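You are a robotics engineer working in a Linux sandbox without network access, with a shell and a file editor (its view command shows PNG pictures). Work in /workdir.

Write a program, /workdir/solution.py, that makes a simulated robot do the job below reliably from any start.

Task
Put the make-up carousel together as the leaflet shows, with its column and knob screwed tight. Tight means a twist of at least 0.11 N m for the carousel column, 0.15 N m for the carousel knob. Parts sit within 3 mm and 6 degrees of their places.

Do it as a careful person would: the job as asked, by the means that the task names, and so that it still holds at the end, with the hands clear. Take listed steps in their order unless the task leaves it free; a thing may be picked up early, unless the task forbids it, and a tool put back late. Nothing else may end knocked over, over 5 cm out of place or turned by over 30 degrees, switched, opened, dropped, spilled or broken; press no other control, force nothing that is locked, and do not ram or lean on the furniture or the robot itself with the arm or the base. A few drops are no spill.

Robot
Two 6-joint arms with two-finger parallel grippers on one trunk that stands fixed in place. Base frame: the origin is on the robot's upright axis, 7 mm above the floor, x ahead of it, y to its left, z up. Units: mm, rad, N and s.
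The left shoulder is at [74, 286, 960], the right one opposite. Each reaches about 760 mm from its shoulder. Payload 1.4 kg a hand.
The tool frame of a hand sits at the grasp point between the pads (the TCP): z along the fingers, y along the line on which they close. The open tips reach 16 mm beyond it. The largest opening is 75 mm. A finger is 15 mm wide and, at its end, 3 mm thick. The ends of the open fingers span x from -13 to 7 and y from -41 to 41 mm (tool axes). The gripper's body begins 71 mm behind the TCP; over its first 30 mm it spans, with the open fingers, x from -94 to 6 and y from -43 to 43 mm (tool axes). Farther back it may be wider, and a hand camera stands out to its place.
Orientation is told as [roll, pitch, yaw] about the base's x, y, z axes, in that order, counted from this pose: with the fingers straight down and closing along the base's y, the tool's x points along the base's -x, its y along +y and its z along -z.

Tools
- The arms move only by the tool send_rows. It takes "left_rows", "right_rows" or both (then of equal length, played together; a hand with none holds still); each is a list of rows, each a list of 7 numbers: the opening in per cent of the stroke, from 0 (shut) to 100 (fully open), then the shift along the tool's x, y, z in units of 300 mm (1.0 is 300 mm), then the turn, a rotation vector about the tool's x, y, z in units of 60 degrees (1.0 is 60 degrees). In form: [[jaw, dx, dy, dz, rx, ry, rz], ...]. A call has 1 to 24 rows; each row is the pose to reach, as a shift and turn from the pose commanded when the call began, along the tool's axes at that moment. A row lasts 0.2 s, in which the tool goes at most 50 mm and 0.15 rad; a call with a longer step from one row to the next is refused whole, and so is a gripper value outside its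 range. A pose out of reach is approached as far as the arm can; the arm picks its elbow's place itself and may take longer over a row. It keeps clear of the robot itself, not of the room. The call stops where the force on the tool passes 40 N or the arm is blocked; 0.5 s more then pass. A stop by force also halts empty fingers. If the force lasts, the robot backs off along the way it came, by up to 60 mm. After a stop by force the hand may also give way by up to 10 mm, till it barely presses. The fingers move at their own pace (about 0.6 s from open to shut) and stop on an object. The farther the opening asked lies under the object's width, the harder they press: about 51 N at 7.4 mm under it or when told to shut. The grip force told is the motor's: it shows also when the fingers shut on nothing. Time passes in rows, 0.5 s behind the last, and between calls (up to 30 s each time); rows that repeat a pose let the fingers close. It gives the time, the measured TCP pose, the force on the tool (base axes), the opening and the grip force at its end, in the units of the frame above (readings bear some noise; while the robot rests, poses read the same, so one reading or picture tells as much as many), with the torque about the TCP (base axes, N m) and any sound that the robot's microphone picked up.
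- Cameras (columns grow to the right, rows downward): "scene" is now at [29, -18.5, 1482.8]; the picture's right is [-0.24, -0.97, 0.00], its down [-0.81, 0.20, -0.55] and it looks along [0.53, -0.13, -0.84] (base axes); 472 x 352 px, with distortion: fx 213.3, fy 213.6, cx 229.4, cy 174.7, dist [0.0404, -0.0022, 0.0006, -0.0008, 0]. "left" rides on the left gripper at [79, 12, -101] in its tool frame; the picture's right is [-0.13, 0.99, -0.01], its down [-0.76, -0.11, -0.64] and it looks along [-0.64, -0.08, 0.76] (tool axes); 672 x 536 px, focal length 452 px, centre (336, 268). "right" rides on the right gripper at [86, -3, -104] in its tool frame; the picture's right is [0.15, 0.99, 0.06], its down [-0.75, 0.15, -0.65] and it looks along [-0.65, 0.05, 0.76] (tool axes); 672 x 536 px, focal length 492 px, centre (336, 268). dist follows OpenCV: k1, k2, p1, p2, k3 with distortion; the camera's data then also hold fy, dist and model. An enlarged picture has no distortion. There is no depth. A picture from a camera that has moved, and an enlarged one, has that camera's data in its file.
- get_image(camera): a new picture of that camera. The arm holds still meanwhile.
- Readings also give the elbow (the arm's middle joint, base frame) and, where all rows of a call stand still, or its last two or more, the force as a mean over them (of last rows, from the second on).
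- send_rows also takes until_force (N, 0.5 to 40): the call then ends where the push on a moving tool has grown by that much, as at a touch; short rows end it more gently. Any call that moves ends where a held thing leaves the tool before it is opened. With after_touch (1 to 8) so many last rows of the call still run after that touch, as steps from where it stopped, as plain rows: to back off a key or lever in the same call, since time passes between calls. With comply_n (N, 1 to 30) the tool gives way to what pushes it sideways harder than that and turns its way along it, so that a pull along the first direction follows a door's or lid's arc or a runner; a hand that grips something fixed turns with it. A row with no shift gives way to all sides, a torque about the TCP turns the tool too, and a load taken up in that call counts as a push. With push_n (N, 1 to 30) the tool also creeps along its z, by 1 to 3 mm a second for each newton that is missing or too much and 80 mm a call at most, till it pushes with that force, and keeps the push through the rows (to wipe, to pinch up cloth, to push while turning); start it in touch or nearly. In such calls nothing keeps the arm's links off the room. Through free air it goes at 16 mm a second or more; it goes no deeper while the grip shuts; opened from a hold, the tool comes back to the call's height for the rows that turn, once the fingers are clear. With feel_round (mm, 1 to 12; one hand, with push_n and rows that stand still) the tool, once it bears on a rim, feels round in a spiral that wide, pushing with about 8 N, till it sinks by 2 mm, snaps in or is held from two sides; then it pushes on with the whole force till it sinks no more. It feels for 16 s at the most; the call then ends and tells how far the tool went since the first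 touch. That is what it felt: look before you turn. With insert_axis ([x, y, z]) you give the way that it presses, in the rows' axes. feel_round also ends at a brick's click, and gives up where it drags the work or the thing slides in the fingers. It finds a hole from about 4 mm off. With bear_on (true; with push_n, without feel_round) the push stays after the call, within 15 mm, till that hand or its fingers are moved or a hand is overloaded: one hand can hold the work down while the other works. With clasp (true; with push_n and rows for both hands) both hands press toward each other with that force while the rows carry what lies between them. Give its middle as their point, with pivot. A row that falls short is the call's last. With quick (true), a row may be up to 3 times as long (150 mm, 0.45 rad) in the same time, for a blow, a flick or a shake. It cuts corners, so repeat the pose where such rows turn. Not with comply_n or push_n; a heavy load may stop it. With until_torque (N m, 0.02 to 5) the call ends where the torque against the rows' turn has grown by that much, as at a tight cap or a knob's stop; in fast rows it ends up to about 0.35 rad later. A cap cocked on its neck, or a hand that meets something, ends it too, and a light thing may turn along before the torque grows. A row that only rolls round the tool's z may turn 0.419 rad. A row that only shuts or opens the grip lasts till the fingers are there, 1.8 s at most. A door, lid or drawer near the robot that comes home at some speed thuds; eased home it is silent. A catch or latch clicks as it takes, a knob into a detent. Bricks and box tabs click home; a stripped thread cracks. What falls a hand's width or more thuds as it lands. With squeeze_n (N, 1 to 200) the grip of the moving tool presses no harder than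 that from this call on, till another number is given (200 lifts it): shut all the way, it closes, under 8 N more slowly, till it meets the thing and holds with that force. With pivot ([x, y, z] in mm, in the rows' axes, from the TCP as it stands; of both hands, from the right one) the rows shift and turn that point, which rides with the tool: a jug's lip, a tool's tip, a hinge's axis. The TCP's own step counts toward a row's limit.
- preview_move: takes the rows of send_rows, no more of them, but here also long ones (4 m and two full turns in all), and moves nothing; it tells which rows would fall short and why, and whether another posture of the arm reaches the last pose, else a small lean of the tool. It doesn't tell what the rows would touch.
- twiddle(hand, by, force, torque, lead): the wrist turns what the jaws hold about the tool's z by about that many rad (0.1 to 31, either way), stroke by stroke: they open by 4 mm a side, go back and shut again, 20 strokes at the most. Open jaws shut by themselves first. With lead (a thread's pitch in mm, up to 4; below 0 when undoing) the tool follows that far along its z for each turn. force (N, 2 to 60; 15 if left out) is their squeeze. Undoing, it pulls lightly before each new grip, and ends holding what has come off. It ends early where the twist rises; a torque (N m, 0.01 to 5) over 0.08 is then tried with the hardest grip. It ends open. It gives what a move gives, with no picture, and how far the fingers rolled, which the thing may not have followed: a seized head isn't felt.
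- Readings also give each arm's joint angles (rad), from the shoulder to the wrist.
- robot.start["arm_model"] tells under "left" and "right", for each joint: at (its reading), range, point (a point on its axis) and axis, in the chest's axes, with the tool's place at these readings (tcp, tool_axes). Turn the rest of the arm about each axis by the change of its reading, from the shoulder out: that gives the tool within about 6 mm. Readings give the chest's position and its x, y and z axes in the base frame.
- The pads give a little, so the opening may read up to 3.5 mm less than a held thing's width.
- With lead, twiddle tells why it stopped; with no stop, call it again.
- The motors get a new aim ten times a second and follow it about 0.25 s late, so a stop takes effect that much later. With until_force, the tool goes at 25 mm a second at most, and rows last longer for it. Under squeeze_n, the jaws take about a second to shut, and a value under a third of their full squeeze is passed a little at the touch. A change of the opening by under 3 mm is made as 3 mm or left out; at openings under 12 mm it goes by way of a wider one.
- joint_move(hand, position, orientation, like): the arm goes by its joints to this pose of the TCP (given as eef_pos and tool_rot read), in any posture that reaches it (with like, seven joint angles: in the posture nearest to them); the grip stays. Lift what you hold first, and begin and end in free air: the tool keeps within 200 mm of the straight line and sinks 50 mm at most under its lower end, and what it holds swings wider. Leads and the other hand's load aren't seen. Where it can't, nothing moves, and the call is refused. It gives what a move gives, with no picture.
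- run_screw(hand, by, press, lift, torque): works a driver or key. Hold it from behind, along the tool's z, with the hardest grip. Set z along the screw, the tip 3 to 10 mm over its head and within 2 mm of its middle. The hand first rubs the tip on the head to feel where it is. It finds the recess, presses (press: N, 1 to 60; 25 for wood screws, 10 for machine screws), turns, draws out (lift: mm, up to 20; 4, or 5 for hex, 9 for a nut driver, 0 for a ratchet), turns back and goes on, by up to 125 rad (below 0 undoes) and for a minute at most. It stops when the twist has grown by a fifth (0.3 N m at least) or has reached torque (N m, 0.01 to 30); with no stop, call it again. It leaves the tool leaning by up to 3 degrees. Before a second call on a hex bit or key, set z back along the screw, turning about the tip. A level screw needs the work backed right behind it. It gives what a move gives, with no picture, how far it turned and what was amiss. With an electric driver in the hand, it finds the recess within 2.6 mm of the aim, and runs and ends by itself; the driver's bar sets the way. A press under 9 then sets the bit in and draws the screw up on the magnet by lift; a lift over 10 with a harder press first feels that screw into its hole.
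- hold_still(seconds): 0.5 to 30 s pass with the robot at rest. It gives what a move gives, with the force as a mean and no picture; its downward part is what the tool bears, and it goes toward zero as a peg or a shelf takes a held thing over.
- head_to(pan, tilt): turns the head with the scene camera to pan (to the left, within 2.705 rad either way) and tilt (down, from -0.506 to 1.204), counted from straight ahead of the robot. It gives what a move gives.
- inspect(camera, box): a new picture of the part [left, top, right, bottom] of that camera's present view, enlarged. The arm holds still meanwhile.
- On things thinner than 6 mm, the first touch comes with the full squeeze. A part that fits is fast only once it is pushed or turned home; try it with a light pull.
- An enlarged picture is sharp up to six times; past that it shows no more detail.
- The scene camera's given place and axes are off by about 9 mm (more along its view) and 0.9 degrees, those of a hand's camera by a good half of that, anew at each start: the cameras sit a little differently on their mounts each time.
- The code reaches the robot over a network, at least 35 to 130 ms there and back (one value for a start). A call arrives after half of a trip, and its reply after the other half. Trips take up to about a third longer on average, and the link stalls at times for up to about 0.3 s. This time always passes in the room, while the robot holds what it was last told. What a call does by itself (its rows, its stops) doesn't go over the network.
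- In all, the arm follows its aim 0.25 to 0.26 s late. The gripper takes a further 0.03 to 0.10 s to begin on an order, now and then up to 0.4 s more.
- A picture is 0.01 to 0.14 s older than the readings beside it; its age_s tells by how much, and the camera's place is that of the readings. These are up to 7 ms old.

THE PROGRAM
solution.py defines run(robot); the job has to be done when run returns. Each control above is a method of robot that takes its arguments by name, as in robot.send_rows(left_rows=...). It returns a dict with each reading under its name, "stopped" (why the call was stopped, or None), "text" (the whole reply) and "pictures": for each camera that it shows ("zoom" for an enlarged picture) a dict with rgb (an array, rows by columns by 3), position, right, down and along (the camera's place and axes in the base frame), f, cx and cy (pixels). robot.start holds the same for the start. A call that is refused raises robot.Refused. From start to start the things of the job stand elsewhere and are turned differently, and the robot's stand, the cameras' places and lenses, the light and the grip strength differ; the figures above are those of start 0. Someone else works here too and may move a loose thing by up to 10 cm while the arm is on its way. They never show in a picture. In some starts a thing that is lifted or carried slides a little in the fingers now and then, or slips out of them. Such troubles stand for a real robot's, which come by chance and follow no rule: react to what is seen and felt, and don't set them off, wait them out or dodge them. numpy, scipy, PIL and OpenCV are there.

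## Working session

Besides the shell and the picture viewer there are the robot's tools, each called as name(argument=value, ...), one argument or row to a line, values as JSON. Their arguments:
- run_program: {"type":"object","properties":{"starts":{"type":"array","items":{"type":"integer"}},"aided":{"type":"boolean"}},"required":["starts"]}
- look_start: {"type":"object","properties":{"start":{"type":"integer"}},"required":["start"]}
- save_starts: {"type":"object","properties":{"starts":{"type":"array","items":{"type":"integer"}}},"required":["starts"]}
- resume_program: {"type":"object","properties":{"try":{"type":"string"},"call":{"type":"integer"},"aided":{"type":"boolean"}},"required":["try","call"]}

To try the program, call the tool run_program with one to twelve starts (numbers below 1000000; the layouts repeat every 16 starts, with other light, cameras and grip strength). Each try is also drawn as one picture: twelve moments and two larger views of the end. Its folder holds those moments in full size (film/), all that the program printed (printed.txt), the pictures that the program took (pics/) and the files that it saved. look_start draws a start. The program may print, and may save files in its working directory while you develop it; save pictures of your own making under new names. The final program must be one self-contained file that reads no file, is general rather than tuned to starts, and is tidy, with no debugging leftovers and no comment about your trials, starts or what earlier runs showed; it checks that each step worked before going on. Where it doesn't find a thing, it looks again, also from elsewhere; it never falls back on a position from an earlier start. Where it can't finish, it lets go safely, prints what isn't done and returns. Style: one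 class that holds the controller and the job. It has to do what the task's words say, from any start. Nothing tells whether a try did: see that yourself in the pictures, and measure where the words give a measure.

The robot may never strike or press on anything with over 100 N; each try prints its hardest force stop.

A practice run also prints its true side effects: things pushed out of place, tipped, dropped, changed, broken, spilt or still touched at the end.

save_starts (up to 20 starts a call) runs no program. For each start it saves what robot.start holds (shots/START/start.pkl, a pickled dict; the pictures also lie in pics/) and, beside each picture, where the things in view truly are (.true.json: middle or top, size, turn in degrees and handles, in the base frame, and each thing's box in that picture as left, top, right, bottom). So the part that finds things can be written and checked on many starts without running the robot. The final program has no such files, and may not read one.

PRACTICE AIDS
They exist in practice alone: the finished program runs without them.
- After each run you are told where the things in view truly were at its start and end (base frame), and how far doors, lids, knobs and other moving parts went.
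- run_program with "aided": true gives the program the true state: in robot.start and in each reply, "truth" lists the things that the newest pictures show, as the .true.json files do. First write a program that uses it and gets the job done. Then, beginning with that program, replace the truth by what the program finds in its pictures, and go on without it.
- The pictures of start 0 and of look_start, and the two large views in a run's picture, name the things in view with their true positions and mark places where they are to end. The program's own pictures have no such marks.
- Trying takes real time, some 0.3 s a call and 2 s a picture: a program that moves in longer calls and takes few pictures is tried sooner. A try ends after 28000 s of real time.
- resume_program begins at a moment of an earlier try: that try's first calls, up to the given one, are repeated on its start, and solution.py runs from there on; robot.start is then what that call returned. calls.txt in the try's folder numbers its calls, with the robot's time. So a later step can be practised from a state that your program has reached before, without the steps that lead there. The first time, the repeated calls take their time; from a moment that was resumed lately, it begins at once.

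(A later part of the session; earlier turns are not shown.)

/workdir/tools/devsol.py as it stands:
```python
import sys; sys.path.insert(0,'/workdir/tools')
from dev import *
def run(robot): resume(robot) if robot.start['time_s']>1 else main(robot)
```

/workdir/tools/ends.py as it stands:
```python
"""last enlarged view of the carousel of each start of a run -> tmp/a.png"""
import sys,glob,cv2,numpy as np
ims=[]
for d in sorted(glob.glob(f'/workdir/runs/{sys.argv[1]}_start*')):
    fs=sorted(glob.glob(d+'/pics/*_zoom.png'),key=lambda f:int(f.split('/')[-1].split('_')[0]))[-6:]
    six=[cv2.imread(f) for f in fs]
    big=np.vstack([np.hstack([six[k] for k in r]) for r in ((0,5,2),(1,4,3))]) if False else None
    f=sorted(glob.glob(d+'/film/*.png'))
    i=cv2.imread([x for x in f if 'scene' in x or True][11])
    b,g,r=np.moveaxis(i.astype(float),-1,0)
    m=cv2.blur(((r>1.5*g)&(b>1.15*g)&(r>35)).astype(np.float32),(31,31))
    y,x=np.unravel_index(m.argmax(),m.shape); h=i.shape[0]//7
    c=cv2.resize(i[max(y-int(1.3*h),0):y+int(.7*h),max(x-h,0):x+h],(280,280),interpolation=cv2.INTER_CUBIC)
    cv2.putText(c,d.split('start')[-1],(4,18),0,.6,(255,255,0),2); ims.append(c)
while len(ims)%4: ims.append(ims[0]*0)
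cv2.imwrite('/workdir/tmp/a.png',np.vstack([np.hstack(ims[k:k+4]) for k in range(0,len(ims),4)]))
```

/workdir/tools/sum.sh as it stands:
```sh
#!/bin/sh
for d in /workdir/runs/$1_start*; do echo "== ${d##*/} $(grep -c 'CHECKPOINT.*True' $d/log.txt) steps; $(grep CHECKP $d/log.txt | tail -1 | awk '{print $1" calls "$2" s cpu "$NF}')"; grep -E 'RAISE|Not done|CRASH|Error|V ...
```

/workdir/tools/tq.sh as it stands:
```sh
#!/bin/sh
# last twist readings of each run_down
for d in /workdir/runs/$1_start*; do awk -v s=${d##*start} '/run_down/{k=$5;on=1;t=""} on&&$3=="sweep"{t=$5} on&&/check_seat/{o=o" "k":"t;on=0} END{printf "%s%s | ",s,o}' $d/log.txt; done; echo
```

View /workdir/tmp/a.png

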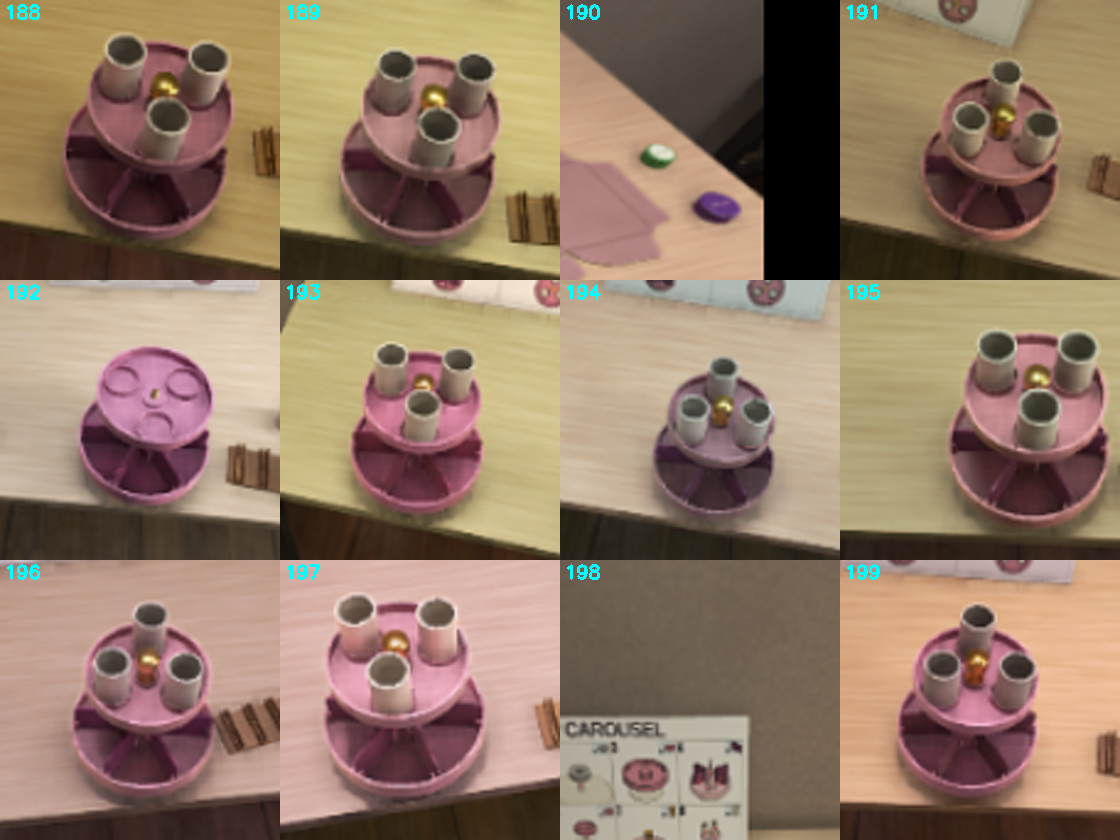

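```bash
cd /workdir && python - <<'EOF'
import cv2,glob,numpy as np
ims=[cv2.imread(sorted(glob.glob(f'runs/050_start{s}/film/*.png'))[11]) for s in (190,198)]
h,w=ims[0].shape[:2]
cv2.imwrite('tmp/b.png',np.hstack([cv2.resize(i[int(.2*h):int(.75*h),int(.25*w):int(.75*w)],(480,380),interpolation=cv2.INTER_CUBIC) for i in ims]))
EOF
sed -i 's/^    y,x=np.unravel_index(m.argmax(),m.shape)/    H,W=m.shape; m[:int(.42*H)]=0; m[:,int(.7*W):]=0; m+=1e-6*cv2.blur(np.float32(r\/(g+5)),(31,31))*(np.arange(H)[:,None]>.42*H)*(np.arange(H)[:,None]<.7*H)*(abs(np.arange(W)-W\/2)<.2*W)\n    y,x=np.unravel_index(m.argmax(),m.shape)/' tools/ends.py; python tools/ends.py 050
```

```text
(no output)
```

View /workdir/tmp/b.png

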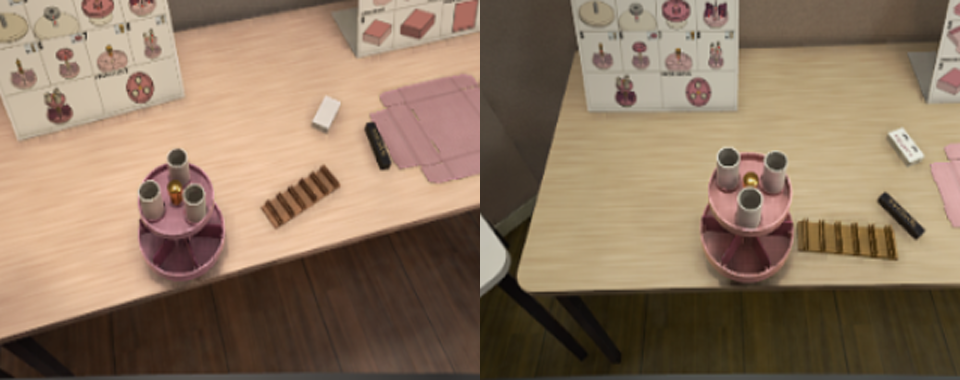

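```bash
cd /workdir && cmp solution.py tmp/solution_050.py && cp tools/devsol.py solution.py
```

```text
(no output)
```

run_program(
  starts=[200,201,202,203,204,205,206,207,208,209,210,211],
  aided=true,
)

```text
start 200: the program ran to its end; ended at 1503 s after 1079 calls; force stops 0; side effects: none; picture: runs/051_start200/film.png
truly, at the start (base frame, mm): carousel foot middle [535.0, -48.0, 757.0], turned 153.0 degrees; ball ring middle [454.0, 227.0, 739.0], turned 164.0 degrees; lower carousel tier middle [653.0, 287.0, 757.0], turned 32.0 degrees; carousel divider middle [454.0, -218.0, 767.0], turned -157.0 degrees; carousel divider middle [455.0, -250.0, 767.0], turned -170.0 degrees; carousel divider middle [464.0, -280.0, 767.0], turned -168.0 degrees; carousel divider middle [492.0, -337.0, 767.0], turned -172.0 degrees; carousel divider middle [508.0, -370.0, 767.0], turned -170.0 degrees; carousel divider middle [508.0, -395.0, 767.0], turned 15.0 degrees; upper carousel tier middle [659.0, -256.0, 743.0], turned -153.0 degrees; brush cup middle [704.0, 31.0, 764.0], turned 142.0 degrees; brush cup middle [521.0, 311.0, 764.0], turned -112.0 degrees; brush cup middle [423.0, 344.0, 764.0], turned 166.0 degrees; carousel column middle [403.0, -81.0, 748.0], turned 105.0 degrees; carousel knob middle [656.0, -46.0, 747.0], turned 87.0 degrees; divider holder middle [485.0, -311.0, 744.0], turned -75.0 degrees
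truly, at the end (base frame, mm): lower carousel tier middle [425.0, -105.0, 783.0], turned -35.0 degrees; carousel divider middle [420.0, -161.0, 788.0], turned -95.0 degrees; carousel divider middle [374.0, -128.0, 788.0], turned -155.0 degrees; carousel divider middle [430.0, -48.0, 788.0], turned -95.0 degrees; carousel divider middle [379.0, -72.0, 788.0], turned 145.0 degrees; upper carousel tier middle [424.0, -104.0, 893.0], turned -95.0 degrees; brush cup middle [472.0, -109.0, 918.0], turned 119.0 degrees; brush cup middle [404.0, -60.0, 918.0], turned 92.0 degrees; brush cup middle [396.0, -143.0, 918.0], turned 159.0 degrees; carousel knob middle [425.0, -105.0, 914.0], turned 161.0 degrees; boxed mascara middle [392.0, -512.0, 744.0], turned 41.0 degrees; pink gift box right front ear middle [382.0, -621.0, 734.0], turned to -0.0 degrees (shut 90.0, open 0.0); pink gift box right side middle [375.0, -728.0, 734.0], turned to 0.0 degrees (shut 90.0, open 0.0); pink gift box inner wall middle [498.0, -572.0, 734.0], turned to -0.0 degrees (shut 90.0, open 0.0); pink gift box wall top middle [496.0, -600.0, 734.0], turned to -0.0 degrees (shut 90.0, open 0.0); pink gift box front wall middle [494.0, -629.0, 734.0], turned to -0.0 degrees (shut 90.0, open 0.0)
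truly, parts that move: pink gift box right front ear turns from 90 (shut) to 0 (open) degrees: -0 at the start, -0 to -0 on the way, -0 at the end; pink gift box inner wall turns from 90 (shut) to 0 (open) degrees: -0 at the start, -0 to -0 on the way, -0 at the end; pink gift box right side turns from 90 (shut) to 0 (open) degrees: 0 at the start, 0 to 0 on the way, 0 at the end; pink gift box wall top turns from 90 (shut) to 0 (open) degrees: -0 at the start, -0 to -0 on the way, -0 at the end; pink gift box front wall turns from 90 (shut) to 0 (open) degrees: -0 at the start, -0 to -0 on the way, -0 at the end

start 201: the program ran to its end; ended at 1424 s after 1005 calls; force stops 0; side effects: none; picture: runs/051_start201/film.png
truly, at the start (base frame, mm): carousel foot middle [554.0, -35.0, 761.0], turned -35.0 degrees; ball ring middle [368.0, 106.0, 742.0], turned 3.0 degrees; lower carousel tier middle [605.0, 216.0, 761.0], turned -175.0 degrees; carousel divider middle [361.0, -284.0, 770.0], turned -144.0 degrees; carousel divider middle [373.0, -315.0, 770.0], turned -151.0 degrees; carousel divider middle [409.0, -350.0, 770.0], turned 23.0 degrees; carousel divider middle [423.0, -382.0, 770.0], turned -157.0 degrees; carousel divider middle [430.0, -406.0, 770.0], turned -151.0 degrees; carousel divider middle [465.0, -430.0, 770.0], turned -172.0 degrees; upper carousel tier middle [600.0, -339.0, 747.0], turned -133.0 degrees; brush cup middle [366.0, 206.0, 767.0], turned 61.0 degrees; brush cup middle [441.0, 151.0, 767.0], turned -61.0 degrees; brush cup middle [417.0, 275.0, 767.0], turned -47.0 degrees; carousel column middle [371.0, -120.0, 752.0], turned 143.0 degrees; carousel knob middle [379.0, -45.0, 751.0], turned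 -145.0 degrees; boxed mascara middle [358.0, -578.0, 747.0], turned 52.0 degrees
truly, at the end (base frame, mm): lower carousel tier middle [385.0, -141.0, 787.0], turned 146.0 degrees; carousel divider middle [389.0, -85.0, 792.0], turned -94.0 degrees; carousel divider middle [334.0, -166.0, 792.0], turned -154.0 degrees; carousel divider middle [338.0, -108.0, 792.0], turned 146.0 degrees; upper carousel tier middle [385.0, -142.0, 897.0], turned -155.0 degrees; brush cup middle [412.0, -102.0, 922.0], turned 87.0 degrees; brush cup middle [336.0, -137.0, 922.0], turned -21.0 degrees; brush cup middle [405.0, -185.0, 922.0], turned -21.0 degrees; carousel knob middle [385.0, -141.0, 919.0], turned 63.0 degrees; boxed mascara middle [358.0, -578.0, 747.0], turned 52.0 degrees; bamboo tray middle [374.0, 670.0, 754.0], turned -48.0 degrees; pink gift box right front ear middle [358.0, -719.0, 738.0], turned to -0.0 degrees (shut 90.0, open 0.0); divider holder middle [415.0, -365.0, 748.0], turned -67.0 degrees; pink gift box inner wall middle [473.0, -668.0, 738.0], turned to -0.0 degrees (shut 90.0, open 0.0); pink gift box right side middle [352.0, -826.0, 738.0], turned to 0.0 degrees (shut 90.0, open 0.0); pink gift box wall top middle [471.0, -696.0, 738.0], turned to -0.0 degrees (shut 90.0, open 0.0)
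truly, parts that move: pink gift box right front ear turns from 90 (shut) to 0 (open) degrees: -0 at the start, -0 to -0 on the way, -0 at the end; pink gift box inner wall turns from 90 (shut) to 0 (open) degrees: -0 at the start, -0 to -0 on the way, -0 at the end; pink gift box right side turns from 90 (shut) to 0 (open) degrees: 0 at the start, 0 to 0 on the way, 0 at the end; pink gift box wall top turns from 90 (shut) to 0 (open) degrees: -0 at the start, -0 to -0 on the way, -0 at the end

start 202: the program ran to its end; ended at 1348 s after 1039 calls; force stops 0; side effects: none; picture: runs/051_start202/film.png
truly, at the start (base frame, mm): carousel foot middle [555.0, 28.0, 760.0], turned -96.0 degrees; ball ring middle [380.0, 83.0, 742.0], turned 167.0 degrees; lower carousel tier middle [585.0, 235.0, 760.0], turned -76.0 degrees; carousel divider middle [536.0, -226.0, 769.0], turned 0.0 degrees; carousel divider middle [560.0, -244.0, 769.0], turned -167.0 degrees; carousel divider middle [516.0, -270.0, 769.0], turned -171.0 degrees; carousel divider middle [512.0, -317.0, 769.0], turned 1.0 degrees; carousel divider middle [520.0, -370.0, 769.0], turned -179.0 degrees; carousel divider middle [537.0, -390.0, 769.0], turned 0.0 degrees; upper carousel tier middle [778.0, -203.0, 747.0], turned -141.0 degrees; brush cup middle [406.0, 297.0, 766.0], turned 80.0 degrees; brush cup middle [385.0, 182.0, 766.0], turned -160.0 degrees; brush cup middle [552.0, 375.0, 766.0], turned 13.0 degrees; carousel column middle [550.0, -120.0, 752.0], turned -168.0 degrees; carousel knob middle [711.0, 41.0, 750.0], turned -35.0 degrees; pink gift box right front ear middle [473.0, -641.0, 739.0], turned to -0.0 degrees (shut 90.0, open 0.0)
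truly, at the end (base frame, mm): lower carousel tier middle [439.0, -37.0, 784.0], turned -94.0 degrees; carousel divider middle [436.0, -90.0, 789.0], turned -94.0 degrees; carousel divider middle [391.0, -61.0, 789.0], turned -153.0 degrees; carousel divider middle [394.0, -7.0, 789.0], turned -33.0 degrees; carousel divider middle [442.0, 16.0, 789.0], turned -93.0 degrees; upper carousel tier middle [439.0, -37.0, 888.0], turned -94.0 degrees; brush cup middle [418.0, 4.0, 911.0], turned 2.0 degrees; brush cup middle [415.0, -75.0, 911.0], turned 62.0 degrees; brush cup middle [484.0, -41.0, 911.0], turned -52.0 degrees; carousel knob middle [439.0, -37.0, 908.0], turned -77.0 degrees; bamboo tray middle [325.0, 741.0, 754.0], turned -41.0 degrees; pink gift box right front ear middle [473.0, -641.0, 739.0], turned to -0.0 degrees (shut 90.0, open 0.0); pink gift box right side middle [480.0, -748.0, 739.0], turned to 0.0 degrees (shut 90.0, open 0.0)
truly, parts that move: pink gift box right front ear turns from 90 (shut) to 0 (open) degrees: -0 at the start, -0 to -0 on the way, -0 at the end; pink gift box right side turns from 90 (shut) to 0 (open) degrees: 0 at the start, 0 to 0 on the way, 0 at the end

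start 203: the program ran to its end; ended at 1339 s after 1053 calls; force stops 0; side effects: none; picture: runs/051_start203/film.png
truly, at the start (base frame, mm): carousel foot middle [638.0, -33.0, 766.0], turned -80.0 degrees; ball ring middle [470.0, -156.0, 747.0], turned 55.0 degrees; lower carousel tier middle [634.0, 237.0, 766.0], turned -110.0 degrees; carousel divider middle [491.0, -220.0, 775.0], turned 19.0 degrees; carousel divider middle [479.0, -271.0, 775.0], turned -168.0 degrees; carousel divider middle [508.0, -307.0, 775.0], turned -163.0 degrees; carousel divider middle [526.0, -320.0, 775.0], turned -161.0 degrees; carousel divider middle [534.0, -341.0, 775.0], turned -170.0 degrees; carousel divider middle [567.0, -369.0, 775.0], turned -169.0 degrees; upper carousel tier middle [671.0, -259.0, 751.0], turned 154.0 degrees; brush cup middle [486.0, 287.0, 772.0], turned -33.0 degrees; brush cup middle [664.0, 89.0, 772.0], turned 175.0 degrees; brush cup middle [464.0, 97.0, 772.0], turned -39.0 degrees; carousel column middle [749.0, -47.0, 756.0], turned 64.0 degrees; carousel knob middle [472.0, -68.0, 755.0], turned 170.0 degrees; divider holder middle [520.0, -303.0, 752.0], turned -71.0 degrees
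truly, at the end (base frame, mm): lower carousel tier middle [498.0, -45.0, 792.0], turned -93.0 degrees; carousel divider middle [447.0, -71.0, 797.0], turned -153.0 degrees; carousel divider middle [501.0, 14.0, 797.0], turned -93.0 degrees; carousel divider middle [451.0, -13.0, 797.0], turned 146.0 degrees; carousel divider middle [495.0, -102.0, 797.0], turned -93.0 degrees; upper carousel tier middle [499.0, -45.0, 903.0], turned -154.0 degrees; brush cup middle [450.0, -41.0, 928.0], turned 8.0 degrees; brush cup middle [520.0, -89.0, 928.0], turned 153.0 degrees; brush cup middle [526.0, -4.0, 928.0], turned 61.0 degrees; carousel knob middle [498.0, -45.0, 925.0], turned 109.0 degrees; bamboo tray middle [432.0, 702.0, 758.0], turned -45.0 degrees; boxed mascara middle [509.0, -579.0, 751.0], turned 41.0 degrees; pink gift box right front ear middle [485.0, -686.0, 742.0], turned to -0.0 degrees (shut 90.0, open 0.0)
truly, parts that move: pink gift box right front ear turns from 90 (shut) to 0 (open) degrees: -0 at the start, -0 to -0 on the way, -0 at the end; pink gift box inner wall turns from 90 (shut) to 0 (open) degrees: -0 at the start, -0 to -0 on the way, -0 at the end

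start 204: the program ran to its end; ended at 1398 s after 1077 calls; force stops 0; side effects: none; picture: runs/051_start204/film.png
truly, at the start (base frame, mm): carousel foot middle [561.0, -117.0, 759.0], turned -78.0 degrees; ball ring middle [674.0, -199.0, 740.0], turned 128.0 degrees; lower carousel tier middle [643.0, 121.0, 759.0], turned -8.0 degrees; carousel divider middle [431.0, -300.0, 768.0], turned -5.0 degrees; carousel divider middle [423.0, -344.0, 768.0], turned 176.0 degrees; carousel divider middle [428.0, -381.0, 768.0], turned 169.0 degrees; carousel divider middle [422.0, -400.0, 768.0], turned -6.0 degrees; carousel divider middle [423.0, -421.0, 768.0], turned 179.0 degrees; carousel divider middle [416.0, -467.0, 768.0], turned -5.0 degrees; upper carousel tier middle [594.0, -335.0, 745.0], turned 98.0 degrees; brush cup middle [431.0, 123.0, 765.0], turned -122.0 degrees; brush cup middle [572.0, 288.0, 765.0], turned 68.0 degrees; brush cup middle [477.0, 292.0, 765.0], turned -80.0 degrees; carousel column middle [445.0, 58.0, 750.0], turned 149.0 degrees; carousel knob middle [679.0, -91.0, 748.0], turned -143.0 degrees; pink gift box right front ear middle [308.0, -684.0, 736.0], turned to -0.0 degrees (shut 90.0, open 0.0)
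truly, at the end (base frame, mm): lower carousel tier middle [410.0, -118.0, 783.0], turned -34.0 degrees; carousel divider middle [406.0, -172.0, 788.0], turned 86.0 degrees; carousel divider middle [365.0, -87.0, 788.0], turned 146.0 degrees; carousel divider middle [415.0, -64.0, 788.0], turned -94.0 degrees; carousel divider middle [362.0, -142.0, 788.0], turned -154.0 degrees; upper carousel tier middle [411.0, -118.0, 890.0], turned 146.0 degrees; brush cup middle [385.0, -156.0, 913.0], turned 37.0 degrees; brush cup middle [457.0, -121.0, 913.0], turned 34.0 degrees; brush cup middle [390.0, -76.0, 913.0], turned -174.0 degrees; carousel knob middle [410.0, -118.0, 910.0], turned 108.0 degrees; pink gift box right front ear middle [308.0, -684.0, 736.0], turned to -0.0 degrees (shut 90.0, open 0.0); boxed mascara middle [402.0, -551.0, 745.0], turned -14.0 degrees; pink gift box right side middle [288.0, -789.0, 736.0], turned to 0.0 degrees (shut 90.0, open 0.0); pink gift box inner wall middle [428.0, -648.0, 736.0], turned to -0.0 degrees (shut 90.0, open 0.0); pink gift box wall top middle [423.0, -676.0, 736.0], turned to -0.0 degrees (shut 90.0, open 0.0); pink gift box front wall middle [418.0, -704.0, 736.0], turned to -0.0 degrees (shut 90.0, open 0.0)
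truly, parts that move: pink gift box right front ear turns from 90 (shut) to 0 (open) degrees: -0 at the start, -0 to -0 on the way, -0 at the end; pink gift box right side turns from 90 (shut) to 0 (open) degrees: 0 at the start, 0 to 0 on the way, 0 at the end; pink gift box inner wall turns from 90 (shut) to 0 (open) degrees: -0 at the start, -0 to -0 on the way, -0 at the end; pink gift box wall top turns from 90 (shut) to 0 (open) degrees: -0 at the start, -0 to -0 on the way, -0 at the end; pink gift box front wall turns from 90 (shut) to 0 (open) degrees: -0 at the start, -0 to -0 on the way, -0 at the end

start 205: the program ran to its end; ended at 1390 s after 1056 calls; force stops 0; side effects: none; picture: runs/051_start205/film.png
truly, at the start (base frame, mm): carousel foot middle [624.0, -129.0, 768.0], turned 154.0 degrees; ball ring middle [484.0, -98.0, 749.0], turned 78.0 degrees; lower carousel tier middle [664.0, 157.0, 768.0], turned 28.0 degrees; carousel divider middle [362.0, -252.0, 777.0], turned -4.0 degrees; carousel divider middle [352.0, -302.0, 777.0], turned 171.0 degrees; carousel divider middle [358.0, -336.0, 777.0], turned 169.0 degrees; carousel divider middle [355.0, -357.0, 777.0], turned 176.0 degrees; carousel divider middle [333.0, -379.0, 777.0], turned -179.0 degrees; carousel divider middle [350.0, -427.0, 777.0], turned -4.0 degrees; upper carousel tier middle [568.0, -357.0, 753.0], turned -29.0 degrees; brush cup middle [518.0, 5.0, 774.0], turned -75.0 degrees; brush cup middle [411.0, 163.0, 774.0], turned -144.0 degrees; brush cup middle [464.0, 221.0, 774.0], turned -86.0 degrees; carousel column middle [429.0, -190.0, 759.0], turned 0.0 degrees; carousel knob middle [435.0, 289.0, 757.0], turned 142.0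 degrees; divider holder middle [356.0, -340.0, 754.0], turned -94.0 degrees
truly, at the end (base frame, mm): lower carousel tier middle [411.0, -118.0, 794.0], turned 26.0 degrees; carousel divider middle [416.0, -62.0, 799.0], turned 86.0 degrees; carousel divider middle [407.0, -175.0, 799.0], turned -94.0 degrees; carousel divider middle [361.0, -143.0, 799.0], turned -154.0 degrees; carousel divider middle [364.0, -86.0, 799.0], turned 146.0 degrees; upper carousel tier middle [411.0, -118.0, 904.0], turned 25.0 degrees; brush cup middle [459.0, -123.0, 929.0], turned -27.0 degrees; brush cup middle [390.0, -74.0, 929.0], turned -124.0 degrees; brush cup middle [383.0, -159.0, 929.0], turned -97.0 degrees; carousel knob middle [411.0, -118.0, 926.0], turned 88.0 degrees; pink gift box right front ear middle [314.0, -687.0, 745.0], turned to -0.0 degrees (shut 90.0, open 0.0); boxed mascara middle [407.0, -516.0, 753.0], turned -25.0 degrees; pink gift box right side middle [296.0, -793.0, 745.0], turned to 0.0 degrees (shut 90.0, open 0.0); pink gift box inner wall middle [434.0, -649.0, 745.0], turned to -0.0 degrees (shut 90.0, open 0.0); divider holder middle [356.0, -336.0, 754.0], turned -95.0 degrees; pink gift box wall top middle [429.0, -677.0, 745.0], turned to -0.0 degrees (shut 90.0, open 0.0)
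truly, parts that move: pink gift box right front ear turns from 90 (shut) to 0 (open) degrees: -0 at the start, -0 to -0 on the way, -0 at the end; pink gift box right side turns from 90 (shut) to 0 (open) degrees: 0 at the start, 0 to 0 on the way, 0 at the end; pink gift box inner wall turns from 90 (shut) to 0 (open) degrees: -0 at the start, -0 to -0 on the way, -0 at the end; pink gift box wall top turns from 90 (shut) to 0 (open) degrees: -0 at the start, -0 to -0 on the way, -0 at the end

start 206: the program ran to its end; ended at 1528 s after 1118 calls; force stops 0; side effects: none; picture: runs/051_start206/film.png
truly, at the start (base frame, mm): carousel foot middle [560.0, 164.0, 753.0], turned -12.0 degrees; ball ring middle [477.0, 16.0, 736.0], turned 5.0 degrees; lower carousel tier middle [498.0, 442.0, 753.0], turned 95.0 degrees; carousel divider middle [486.0, -101.0, 761.0], turned -148.0 degrees; carousel divider middle [498.0, -127.0, 761.0], turned -145.0 degrees; carousel divider middle [487.0, -169.0, 761.0], turned -149.0 degrees; carousel divider middle [527.0, -206.0, 761.0], turned -149.0 degrees; carousel divider middle [548.0, -235.0, 761.0], turned -155.0 degrees; carousel divider middle [565.0, -249.0, 761.0], turned 32.0 degrees; upper carousel tier middle [679.0, -76.0, 740.0], turned 170.0 degrees; brush cup middle [361.0, 213.0, 759.0], turned 154.0 degrees; brush cup middle [297.0, 353.0, 759.0], turned 172.0 degrees; brush cup middle [338.0, 454.0, 759.0], turned -16.0 degrees; carousel column middle [392.0, -45.0, 743.0], turned -164.0 degrees; carousel knob middle [563.0, 284.0, 743.0], turned 167.0 degrees; pink gift box right front ear middle [579.0, -508.0, 732.0], turned to -0.0 degrees (shut 90.0, open 0.0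)
truly, at the end (base frame, mm): lower carousel tier middle [427.0, 80.0, 776.0], turned 87.0 degrees; carousel divider middle [381.0, 56.0, 781.0], turned -153.0 degrees; carousel divider middle [424.0, 28.0, 781.0], turned -93.0 degrees; carousel divider middle [429.0, 131.0, 781.0], turned -93.0 degrees; carousel divider middle [384.0, 108.0, 781.0], turned 147.0 degrees; upper carousel tier middle [427.0, 79.0, 877.0], turned -92.0 degrees; brush cup middle [470.0, 77.0, 900.0], turned -90.0 degrees; brush cup middle [403.0, 42.0, 900.0], turned -41.0 degrees; brush cup middle [406.0, 118.0, 900.0], turned 43.0 degrees; carousel knob middle [427.0, 80.0, 896.0], turned -63.0 degrees; bamboo tray middle [181.0, 823.0, 747.0], turned -31.0 degrees
truly, parts that move: pink gift box right front ear turns from 90 (shut) to 0 (open) degrees: -0 at the start, -0 to -0 on the way, -0 at the end

start 207: the program ran to its end; ended at 1326 s after 1002 calls; force stops 0; side effects: none; picture: runs/051_start207/film.png
truly, at the start (base frame, mm): carousel foot middle [569.0, -68.0, 771.0], turned 163.0 degrees; ball ring middle [341.0, -261.0, 753.0], turned 75.0 degrees; lower carousel tier middle [629.0, 177.0, 771.0], turned 3.0 degrees; carousel divider middle [435.0, -290.0, 780.0], turned -19.0 degrees; carousel divider middle [440.0, -312.0, 780.0], turned 156.0 degrees; carousel divider middle [409.0, -362.0, 780.0], turned 165.0 degrees; carousel divider middle [396.0, -375.0, 780.0], turned 163.0 degrees; carousel divider middle [373.0, -426.0, 780.0], turned 166.0 degrees; carousel divider middle [380.0, -448.0, 780.0], turned -19.0 degrees; upper carousel tier middle [578.0, -357.0, 757.0], turned -157.0 degrees; brush cup middle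 [505.0, 308.0, 777.0], turned 57.0 degrees; brush cup middle [431.0, 55.0, 777.0], turned 111.0 degrees; brush cup middle [591.0, 56.0, 777.0], turned -34.0 degrees; carousel column middle [532.0, -178.0, 762.0], turned 160.0 degrees; carousel knob middle [400.0, -58.0, 761.0], turned 13.0 degrees; divider holder middle [407.0, -369.0, 758.0], turned -109.0 degrees
truly, at the end (base frame, mm): lower carousel tier middle [410.0, -115.0, 796.0], turned 26.0 degrees; carousel divider middle [365.0, -85.0, 801.0], turned 146.0 degrees; carousel divider middle [413.0, -61.0, 801.0], turned -94.0 degrees; carousel divider middle [406.0, -169.0, 801.0], turned -94.0 degrees; carousel divider middle [361.0, -139.0, 801.0], turned -154.0 degrees; upper carousel tier middle [409.0, -115.0, 901.0], turned -95.0 degrees; brush cup middle [388.0, -74.0, 925.0], turned -42.0 degrees; brush cup middle [382.0, -153.0, 925.0], turned 149.0 degrees; brush cup middle [455.0, -119.0, 925.0], turned -68.0 degrees; carousel knob middle [410.0, -115.0, 922.0], turned -147.0 degrees; pink gift box right front ear middle [301.0, -648.0, 749.0], turned to -0.0 degrees (shut 90.0, open 0.0); boxed mascara middle [364.0, -522.0, 757.0], turned -29.0 degrees; pink gift box right side middle [279.0, -754.0, 749.0], turned to 0.0 degrees (shut 90.0, open 0.0); pink gift box inner wall middle [422.0, -616.0, 749.0], turned to -0.0 degrees (shut 90.0, open 0.0); pink gift box wall top middle [416.0, -643.0, 749.0], turned to -0.0 degrees (shut 90.0, open 0.0); pink gift box front wall middle [410.0, -672.0, 749.0], turned to -0.0 degrees (shut 90.0, open 0.0)
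truly, parts that move: pink gift box right front ear turns from 90 (shut) to 0 (open) degrees: -0 at the start, -0 to -0 on the way, -0 at the end; pink gift box right side turns from 90 (shut) to 0 (open) degrees: 0 at the start, 0 to 0 on the way, 0 at the end; pink gift box inner wall turns from 90 (shut) to 0 (open) degrees: -0 at the start, -0 to -0 on the way, -0 at the end; pink gift box wall top turns from 90 (shut) to 0 (open) degrees: -0 at the start, -0 to -0 on the way, -0 at the end; pink gift box front wall turns from 90 (shut) to 0 (open) degrees: -0 at the start, -0 to -0 on the way, -0 at the end

start 208: the program ran to its end; ended at 1438 s after 1054 calls; force stops 0; side effects: none; picture: runs/051_start208/film.png
truly, at the start (base frame, mm): carousel foot middle [601.0, -100.0, 759.0], turned -175.0 degrees; ball ring middle [451.0, -197.0, 739.0], turned 116.0 degrees; lower carousel tier middle [639.0, 126.0, 759.0], turned 135.0 degrees; carousel divider middle [396.0, -267.0, 769.0], turned 165.0 degrees; carousel divider middle [401.0, -326.0, 769.0], turned 161.0 degrees; carousel divider middle [392.0, -351.0, 769.0], turned 167.0 degrees; carousel divider middle [390.0, -373.0, 769.0], turned 159.0 degrees; carousel divider middle [375.0, -421.0, 769.0], turned 167.0 degrees; carousel divider middle [368.0, -445.0, 769.0], turned 158.0 degrees; upper carousel tier middle [632.0, -409.0, 744.0], turned -130.0 degrees; brush cup middle [476.0, -48.0, 765.0], turned -19.0 degrees; brush cup middle [422.0, 77.0, 765.0], turned -4.0 degrees; brush cup middle [440.0, 255.0, 765.0], turned -122.0 degrees; carousel column middle [598.0, -259.0, 749.0], turned -162.0 degrees; carousel knob middle [423.0, 18.0, 748.0], turned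 19.0 degrees; divider holder middle [388.0, -368.0, 745.0], turned -103.0 degrees
truly, at the end (base frame, mm): lower carousel tier middle [434.0, -117.0, 786.0], turned 86.0 degrees; carousel divider middle [429.0, -176.0, 791.0], turned -94.0 degrees; carousel divider middle [381.0, -142.0, 791.0], turned -154.0 degrees; carousel divider middle [385.0, -84.0, 791.0], turned 146.0 degrees; carousel divider middle [438.0, -58.0, 791.0], turned -94.0 degrees; upper carousel tier middle [433.0, -117.0, 901.0], turned -155.0 degrees; brush cup middle [455.0, -162.0, 926.0], turned 82.0 degrees; brush cup middle [383.0, -113.0, 926.0], turned 2.0 degrees; brush cup middle [462.0, -76.0, 926.0], turned -98.0 degrees; carousel knob middle [434.0, -117.0, 923.0], turned 18.0 degrees; pink gift box right front ear middle [362.0, -744.0, 735.0], turned to -0.0 degrees (shut 90.0, open 0.0); boxed mascara middle [450.0, -611.0, 743.0], turned -6.0 degrees; divider holder middle [388.0, -367.0, 745.0], turned -103.0 degrees; bamboo tray middle [447.0, 643.0, 749.0], turned -51.0 degrees; pink gift box inner wall middle [479.0, -698.0, 735.0], turned to -0.0 degrees (shut 90.0, open 0.0); hair towel middle [247.0, 920.0, 766.0], its own corners [[131.0, 965.0, 736.0], [262.0, 929.0, 736.0], [297.0, 824.0, 736.0], [213.0, 1018.0, 737.0]], 18% lying open
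truly, parts that move: pink gift box right front ear turns from 90 (shut) to 0 (open) degrees: -0 at the start, -0 to -0 on the way, -0 at the end; pink gift box inner wall turns from 90 (shut) to 0 (open) degrees: -0 at the start, -0 to -0 on the way, -0 at the end

start 209: the program ran to its end; ended at 1566 s after 1189 calls; force stops 0; side effects: none; picture: runs/051_start209/film.png
truly, at the start (base frame, mm): carousel foot middle [661.0, -243.0, 761.0], turned -126.0 degrees; ball ring middle [475.0, -212.0, 741.0], turned -7.0 degrees; lower carousel tier middle [736.0, -22.0, 761.0], turned -45.0 degrees; carousel divider middle [394.0, -397.0, 771.0], turned 18.0 degrees; carousel divider middle [405.0, -432.0, 771.0], turned 18.0 degrees; carousel divider middle [416.0, -466.0, 771.0], turned 18.0 degrees; carousel divider middle [424.0, -486.0, 771.0], turned -155.0 degrees; carousel divider middle [449.0, -547.0, 771.0], turned -167.0 degrees; carousel divider middle [461.0, -580.0, 771.0], turned -150.0 degrees; upper carousel tier middle [661.0, -488.0, 746.0], turned 175.0 degrees; brush cup middle [495.0, -18.0, 767.0], turned 115.0 degrees; brush cup middle [552.0, 4.0, 767.0], turned 70.0 degrees; brush cup middle [538.0, 95.0, 767.0], turned -62.0 degrees; carousel column middle [471.0, -89.0, 751.0], turned 121.0 degrees; carousel knob middle [582.0, 145.0, 750.0], turned 128.0 degrees; boxed mascara middle [401.0, -634.0, 746.0], turned -38.0 degrees
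truly, at the end (base frame, mm): lower carousel tier middle [487.0, -68.0, 788.0], turned -35.0 degrees; carousel divider middle [493.0, -9.0, 793.0], turned 85.0 degrees; carousel divider middle [439.0, -34.0, 793.0], turned -35.0 degrees; carousel divider middle [434.0, -93.0, 793.0], turned -155.0 degrees; carousel divider middle [482.0, -127.0, 793.0], turned -95.0 degrees; upper carousel tier middle [486.0, -68.0, 903.0], turned -96.0 degrees; brush cup middle [456.0, -109.0, 929.0], turned 101.0 degrees; brush cup middle [465.0, -22.0, 929.0], turned 111.0 degrees; brush cup middle [536.0, -73.0, 929.0], turned -161.0 degrees; carousel knob middle [487.0, -68.0, 925.0], turned 104.0 degrees; boxed mascara middle [401.0, -634.0, 746.0], turned -38.0 degrees; divider holder middle [420.0, -480.0, 747.0], turned -73.0 degrees; pink gift box right front ear middle [305.0, -798.0, 737.0], turned to -0.0 degrees (shut 90.0, open 0.0); pink gift box inner wall middle [427.0, -769.0, 737.0], turned to -0.0 degrees (shut 90.0, open 0.0); pink gift box wall top middle [420.0, -796.0, 737.0], turned to -0.0 degrees (shut 90.0, open 0.0); pink gift box right side middle [280.0, -903.0, 737.0], turned to 0.0 degrees (shut 90.0, open 0.0)
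truly, parts that move: pink gift box right front ear turns from 90 (shut) to 0 (open) degrees: -0 at the start, -0 to -0 on the way, -0 at the end; pink gift box inner wall turns from 90 (shut) to 0 (open) degrees: -0 at the start, -0 to -0 on the way, -0 at the end; pink gift box wall top turns from 90 (shut) to 0 (open) degrees: -0 at the start, -0 to -0 on the way, -0 at the end; pink gift box right side turns from 90 (shut) to 0 (open) degrees: 0 at the start, 0 to 0 on the way, 0 at the end

start 210: the program ran to its end; ended at 1526 s after 1162 calls; force stops 0; side effects: none; picture: runs/051_start210/film.png
truly, at the start (base frame, mm): carousel foot middle [461.0, -151.0, 767.0], turned 79.0 degrees; ball ring middle [481.0, -508.0, 749.0], turned 175.0 degrees; lower carousel tier middle [718.0, -5.0, 767.0], turned 172.0 degrees; carousel divider middle [462.0, -337.0, 775.0], turned 143.0 degrees; carousel divider middle [430.0, -351.0, 775.0], turned 137.0 degrees; carousel divider middle [446.0, -392.0, 775.0], turned 163.0 degrees; carousel divider middle [420.0, -423.0, 775.0], turned 156.0 degrees; carousel divider middle [377.0, -434.0, 775.0], turned 146.0 degrees; carousel divider middle [383.0, -473.0, 775.0], turned 145.0 degrees; upper carousel tier middle [632.0, -348.0, 753.0], turned 124.0 degrees; brush cup middle [473.0, 228.0, 772.0], turned 115.0 degrees; brush cup middle [582.0, 19.0, 772.0], turned -142.0 degrees; brush cup middle [585.0, 204.0, 772.0], turned -152.0 degrees; carousel column middle [558.0, 146.0, 758.0], turned 10.0 degrees; carousel knob middle [445.0, -25.0, 757.0], turned -133.0 degrees; pink gift box right front ear middle [330.0, -747.0, 745.0], turned to -0.0 degrees (shut 90.0, open 0.0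)
truly, at the end (base frame, mm): lower carousel tier middle [443.0, -111.0, 790.0], turned -95.0 degrees; carousel divider middle [395.0, -133.0, 795.0], turned -155.0 degrees; carousel divider middle [447.0, -59.0, 795.0], turned -95.0 degrees; carousel divider middle [438.0, -164.0, 795.0], turned -95.0 degrees; carousel divider middle [400.0, -81.0, 795.0], turned 145.0 degrees; upper carousel tier middle [443.0, -112.0, 893.0], turned 145.0 degrees; brush cup middle [423.0, -71.0, 916.0], turned 79.0 degrees; brush cup middle [487.0, -117.0, 916.0], turned -165.0 degrees; brush cup middle [416.0, -149.0, 916.0], turned -126.0 degrees; carousel knob middle [443.0, -111.0, 913.0], turned -151.0 degrees; pink gift box right front ear middle [330.0, -747.0, 745.0], turned to -0.0 degrees (shut 90.0, open 0.0); boxed mascara middle [441.0, -576.0, 755.0], turned 1.0 degrees; divider holder middle [415.0, -416.0, 754.0], turned -122.0 degrees; pink gift box inner wall middle [451.0, -711.0, 745.0], turned to -0.0 degrees (shut 90.0, open 0.0); pink gift box right side middle [311.0, -853.0, 745.0], turned to 0.0 degrees (shut 90.0, open 0.0); pink gift box wall top middle [446.0, -739.0, 745.0], turned to -0.0 degrees (shut 90.0, open 0.0)
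truly, parts that move: pink gift box right front ear turns from 90 (shut) to 0 (open) degrees: -0 at the start, -0 to -0 on the way, -0 at the end; pink gift box inner wall turns from 90 (shut) to 0 (open) degrees: -0 at the start, -0 to -0 on the way, -0 at the end; pink gift box right side turns from 90 (shut) to 0 (open) degrees: 0 at the start, 0 to 0 on the way, 0 at the end; pink gift box wall top turns from 90 (shut) to 0 (open) degrees: -0 at the start, -0 to -0 on the way, -0 at the end

start 211: the program ran to its end; ended at 1559 s after 1146 calls; force stops 0; side effects: none; picture: runs/051_start211/film.png
truly, at the start (base frame, mm): carousel foot middle [509.0, -73.0, 769.0], turned 44.0 degrees; ball ring middle [504.0, -256.0, 751.0], turned -180.0 degrees; lower carousel tier middle [590.0, 285.0, 769.0], turned -83.0 degrees; carousel divider middle [364.0, -214.0, 778.0], turned 0.0 degrees; carousel divider middle [378.0, -235.0, 778.0], turned -179.0 degrees; carousel divider middle [360.0, -260.0, 778.0], turned -177.0 degrees; carousel divider middle [361.0, -286.0, 778.0], turned -5.0 degrees; carousel divider middle [368.0, -344.0, 778.0], turned -177.0 degrees; carousel divider middle [372.0, -379.0, 778.0], turned 172.0 degrees; upper carousel tier middle [708.0, -316.0, 755.0], turned -25.0 degrees; brush cup middle [374.0, 274.0, 775.0], turned 3.0 degrees; brush cup middle [450.0, 119.0, 775.0], turned 42.0 degrees; brush cup middle [439.0, 359.0, 775.0], turned -117.0 degrees; carousel column middle [693.0, 6.0, 760.0], turned 86.0 degrees; carousel knob middle [392.0, 96.0, 759.0], turned -12.0 degrees; divider holder middle [379.0, -284.0, 756.0], turned -89.0 degrees
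truly, at the end (base frame, mm): lower carousel tier middle [407.0, -78.0, 793.0], turned -92.0 degrees; carousel divider middle [362.0, -49.0, 798.0], turned -32.0 degrees; carousel divider middle [409.0, -24.0, 798.0], turned -92.0 degrees; carousel divider middle [360.0, -102.0, 798.0], turned 28.0 degrees; carousel divider middle [405.0, -132.0, 798.0], turned -92.0 degrees; upper carousel tier middle [407.0, -78.0, 897.0], turned 87.0 degrees; brush cup middle [431.0, -40.0, 921.0], turned 28.0 degrees; brush cup middle [427.0, -118.0, 921.0], turned 121.0 degrees; brush cup middle [361.0, -75.0, 921.0], turned 134.0 degrees; carousel knob middle [407.0, -78.0, 918.0], turned -170.0 degrees; pink gift box right front ear middle [370.0, -637.0, 747.0], turned to -0.0 degrees (shut 90.0, open 0.0); boxed mascara middle [434.0, -462.0, 756.0], turned -32.0 degrees; pink gift box right side middle [361.0, -744.0, 747.0], turned to 0.0 degrees (shut 90.0, open 0.0); pink gift box inner wall middle [485.0, -588.0, 747.0], turned to -0.0 degrees (shut 90.0, open 0.0); bamboo tray middle [417.0, 752.0, 763.0], turned -49.0 degrees; pink gift box wall top middle [483.0, -616.0, 747.0], turned to -0.0 degrees (shut 90.0, open 0.0)
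truly, parts that move: pink gift box right front ear turns from 90 (shut) to 0 (open) degrees: -0 at the start, -0 to -0 on the way, -0 at the end; pink gift box right side turns from 90 (shut) to 0 (open) degrees: 0 at the start, 0 to 0 on the way, 0 at the end; pink gift box inner wall turns from 90 (shut) to 0 (open) degrees: -0 at the start, -0 to -0 on the way, -0 at the end; pink gift box wall top turns from 90 (shut) to 0 (open) degrees: -0 at the start, -0 to -0 on the way, -0 at the end
```

```bash
cd /workdir && cp tmp/solution_050.py solution.py && sh tools/sum.sh 051 170 | head -50; sh tools/tq.sh 051; sh tools/tq.sh 049; grep -l -i crack runs/0{49,51}_start*/log.txt; grep -n -E "^(SNUG|TIGHT)|SNUG, TIGHT" solution.py
```

```text
== 051_start200 20 steps; 1079 calls 1503 s cpu 97
37 92 ('the right arm fell short')
== 051_start201 20 steps; 1005 calls 1423 s cpu 94
== 051_start202 20 steps; 1039 calls 1348 s cpu 83
== 051_start203 20 steps; 1053 calls 1339 s cpu 85
== 051_start204 20 steps; 1077 calls 1398 s cpu 92
76 125 ("the ring isn't where it should be")
== 051_start205 20 steps; 1056 calls 1390 s cpu 100
81 143 ('the right arm was stopped: stopped in row 5 (right hand): the held thing left the tool; the commanded pose is now the measured one')
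746 954 ('the right arm fell short')
== 051_start206 20 steps; 1118 calls 1528 s cpu 102
86 146 ('the left arm was stopped: stopped in row 1 (left hand): the held thing left the tool; the commanded pose is now the measured one')
343 415 ("the divider isn't where it should be")
== 051_start207 20 steps; 1002 calls 1325 s cpu 92
954 1271 ("the cup isn't where it should be")
== 051_start208 20 steps; 1054 calls 1437 s cpu 83
== 051_start209 20 steps; 1189 calls 1566 s cpu 103
599 744 ('the divider has moved')
== 051_start210 20 steps; 1162 calls 1526 s cpu 110
106 172 ('the right arm was stopped: stopped in row 5 (right hand): the held thing left the tool; the commanded pose is now the measured one')
744 942 ('the right arm was stopped: stopped in row 4 (right hand): the held thing left the tool; the commanded pose is now the measured one')
792 1010 ('the right arm was stopped: stopped in row 17 (right hand): the held thing left the tool; the commanded pose is now the measured one')
== 051_start211 20 steps; 1146 calls 1558 s cpu 104
2  484 582 ('the column has moved')
200 column:0.7 knob:0.49 | 201 column:0.71 knob:0.51 | 202 column:0.8 knob:0.44 | 203 column:0.6 knob:0.56 | 204 column:0.79 knob:0.59 | 205 column:0.67 knob:0.54 | 206 column:0.52 knob:0.59 | 207 column:0.53 knob:0.55 | 208 column:0.9 knob:0.59 | 209 column:0.8 knob:0.44 | 210 column:0.78 knob:0.43 | 211 column:0.55 knob:0.43 | 
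176 column:0.54 knob:0.7 | 177 column:0.99 knob:0.46 | 178 column:0.77 knob:0.45 | 179 column:0.56 knob:0.44 | 180 column:0.91 knob:0.46 | 181 column:0.74 knob:0.43 | 182 column:0.66 knob:0.66 | 183 column:0.82 knob:0.52 | 184 column:0.67 knob:0.52 | 185 column:0.51 knob:0.47 | 186 column:0.75 knob:0.43 | 187 column:0.68 knob:0.56 | 
835:PITCH, MOST_TURNS, SNUG, TIGHT = 1.25, 12, 0.22, 0.42
```

```bash
cd /workdir && cmp solution.py runs/050_start199/solution.py && cmp solution.py tools/core.py && echo identical && python -m py_compile solution.py && sed -n 1,28p solution.py; grep -n -E "^(import|from|class|def run)" solution.py; grep -c -i -E "truth|open\(|pickle|imread|imwrite|/workdir|np\.load" solution.py; cat runs/050_start*/printed.txt | sort | uniq -c | cut -c1-130
```

```text
identical
"""Put the make-up carousel together with two soft arms and three cameras.

One Kalman filter holds the errors of the arms and cameras, the table's height,
the parts' scale and every part's pose. It is fed by fitting the parts' outlines
to the edges in the pictures. Grips and paths are chosen by reach and clearance.

Lengths are in mm, angles in rad. Poses are 4x4 matrices; twists are
(shift, turn). The world frame is the base frame raised to the table top.
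"""
import contextlib
import itertools
from types import SimpleNamespace as Record

import cv2
import numpy as np
from scipy.spatial.distance import cdist
from scipy.spatial.transform import Rotation

DEG = np.pi / 180
UP = np.array([0.0, 0.0, 1.0])


# ---------------------------------------------------------------- rigid motions

def shift(x=0.0, y=0.0, z=0.0):
    """Translations; the arguments may be arrays."""
    offset = np.stack(np.broadcast_arrays(x, y, z), -1)
    out = np.tile(np.eye(4), offset.shape[:-1] + (1, 1))
10:import contextlib
11:import itertools
12:from types import SimpleNamespace as Record
14:import cv2
15:import numpy as np
16:from scipy.spatial.distance import cdist
17:from scipy.spatial.transform import Rotation
844:class CarouselJob:
2750:def run(robot):
0
      1 Not done: fitting the knob, tightening the knob, fitting the cup, fitting the cup, fitting the cup.
     11 The carousel is built.
      1 Trouble: a knob is nowhere to be seen.
      1 Trouble: the cup isn't where it should be.
      1 Trouble: the divider has moved.
      1 Trouble: the fingers don't get to the lower tier.
      2 Trouble: the fingers missed the knob.
      1 Trouble: the knob isn't as it seemed.
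      1 Trouble: the knob isn't where it should be.
      1 Trouble: the left arm was stopped: stopped in row 5 (left hand): the held thing left the tool; the commanded pose is now t
      1 Trouble: the right arm fell short.
      1 Trouble: the right arm was stopped: stopped in row 4 (right hand): the held thing left the tool; the commanded pose is now
      1 Trouble: the ring isn't where it should be.
```

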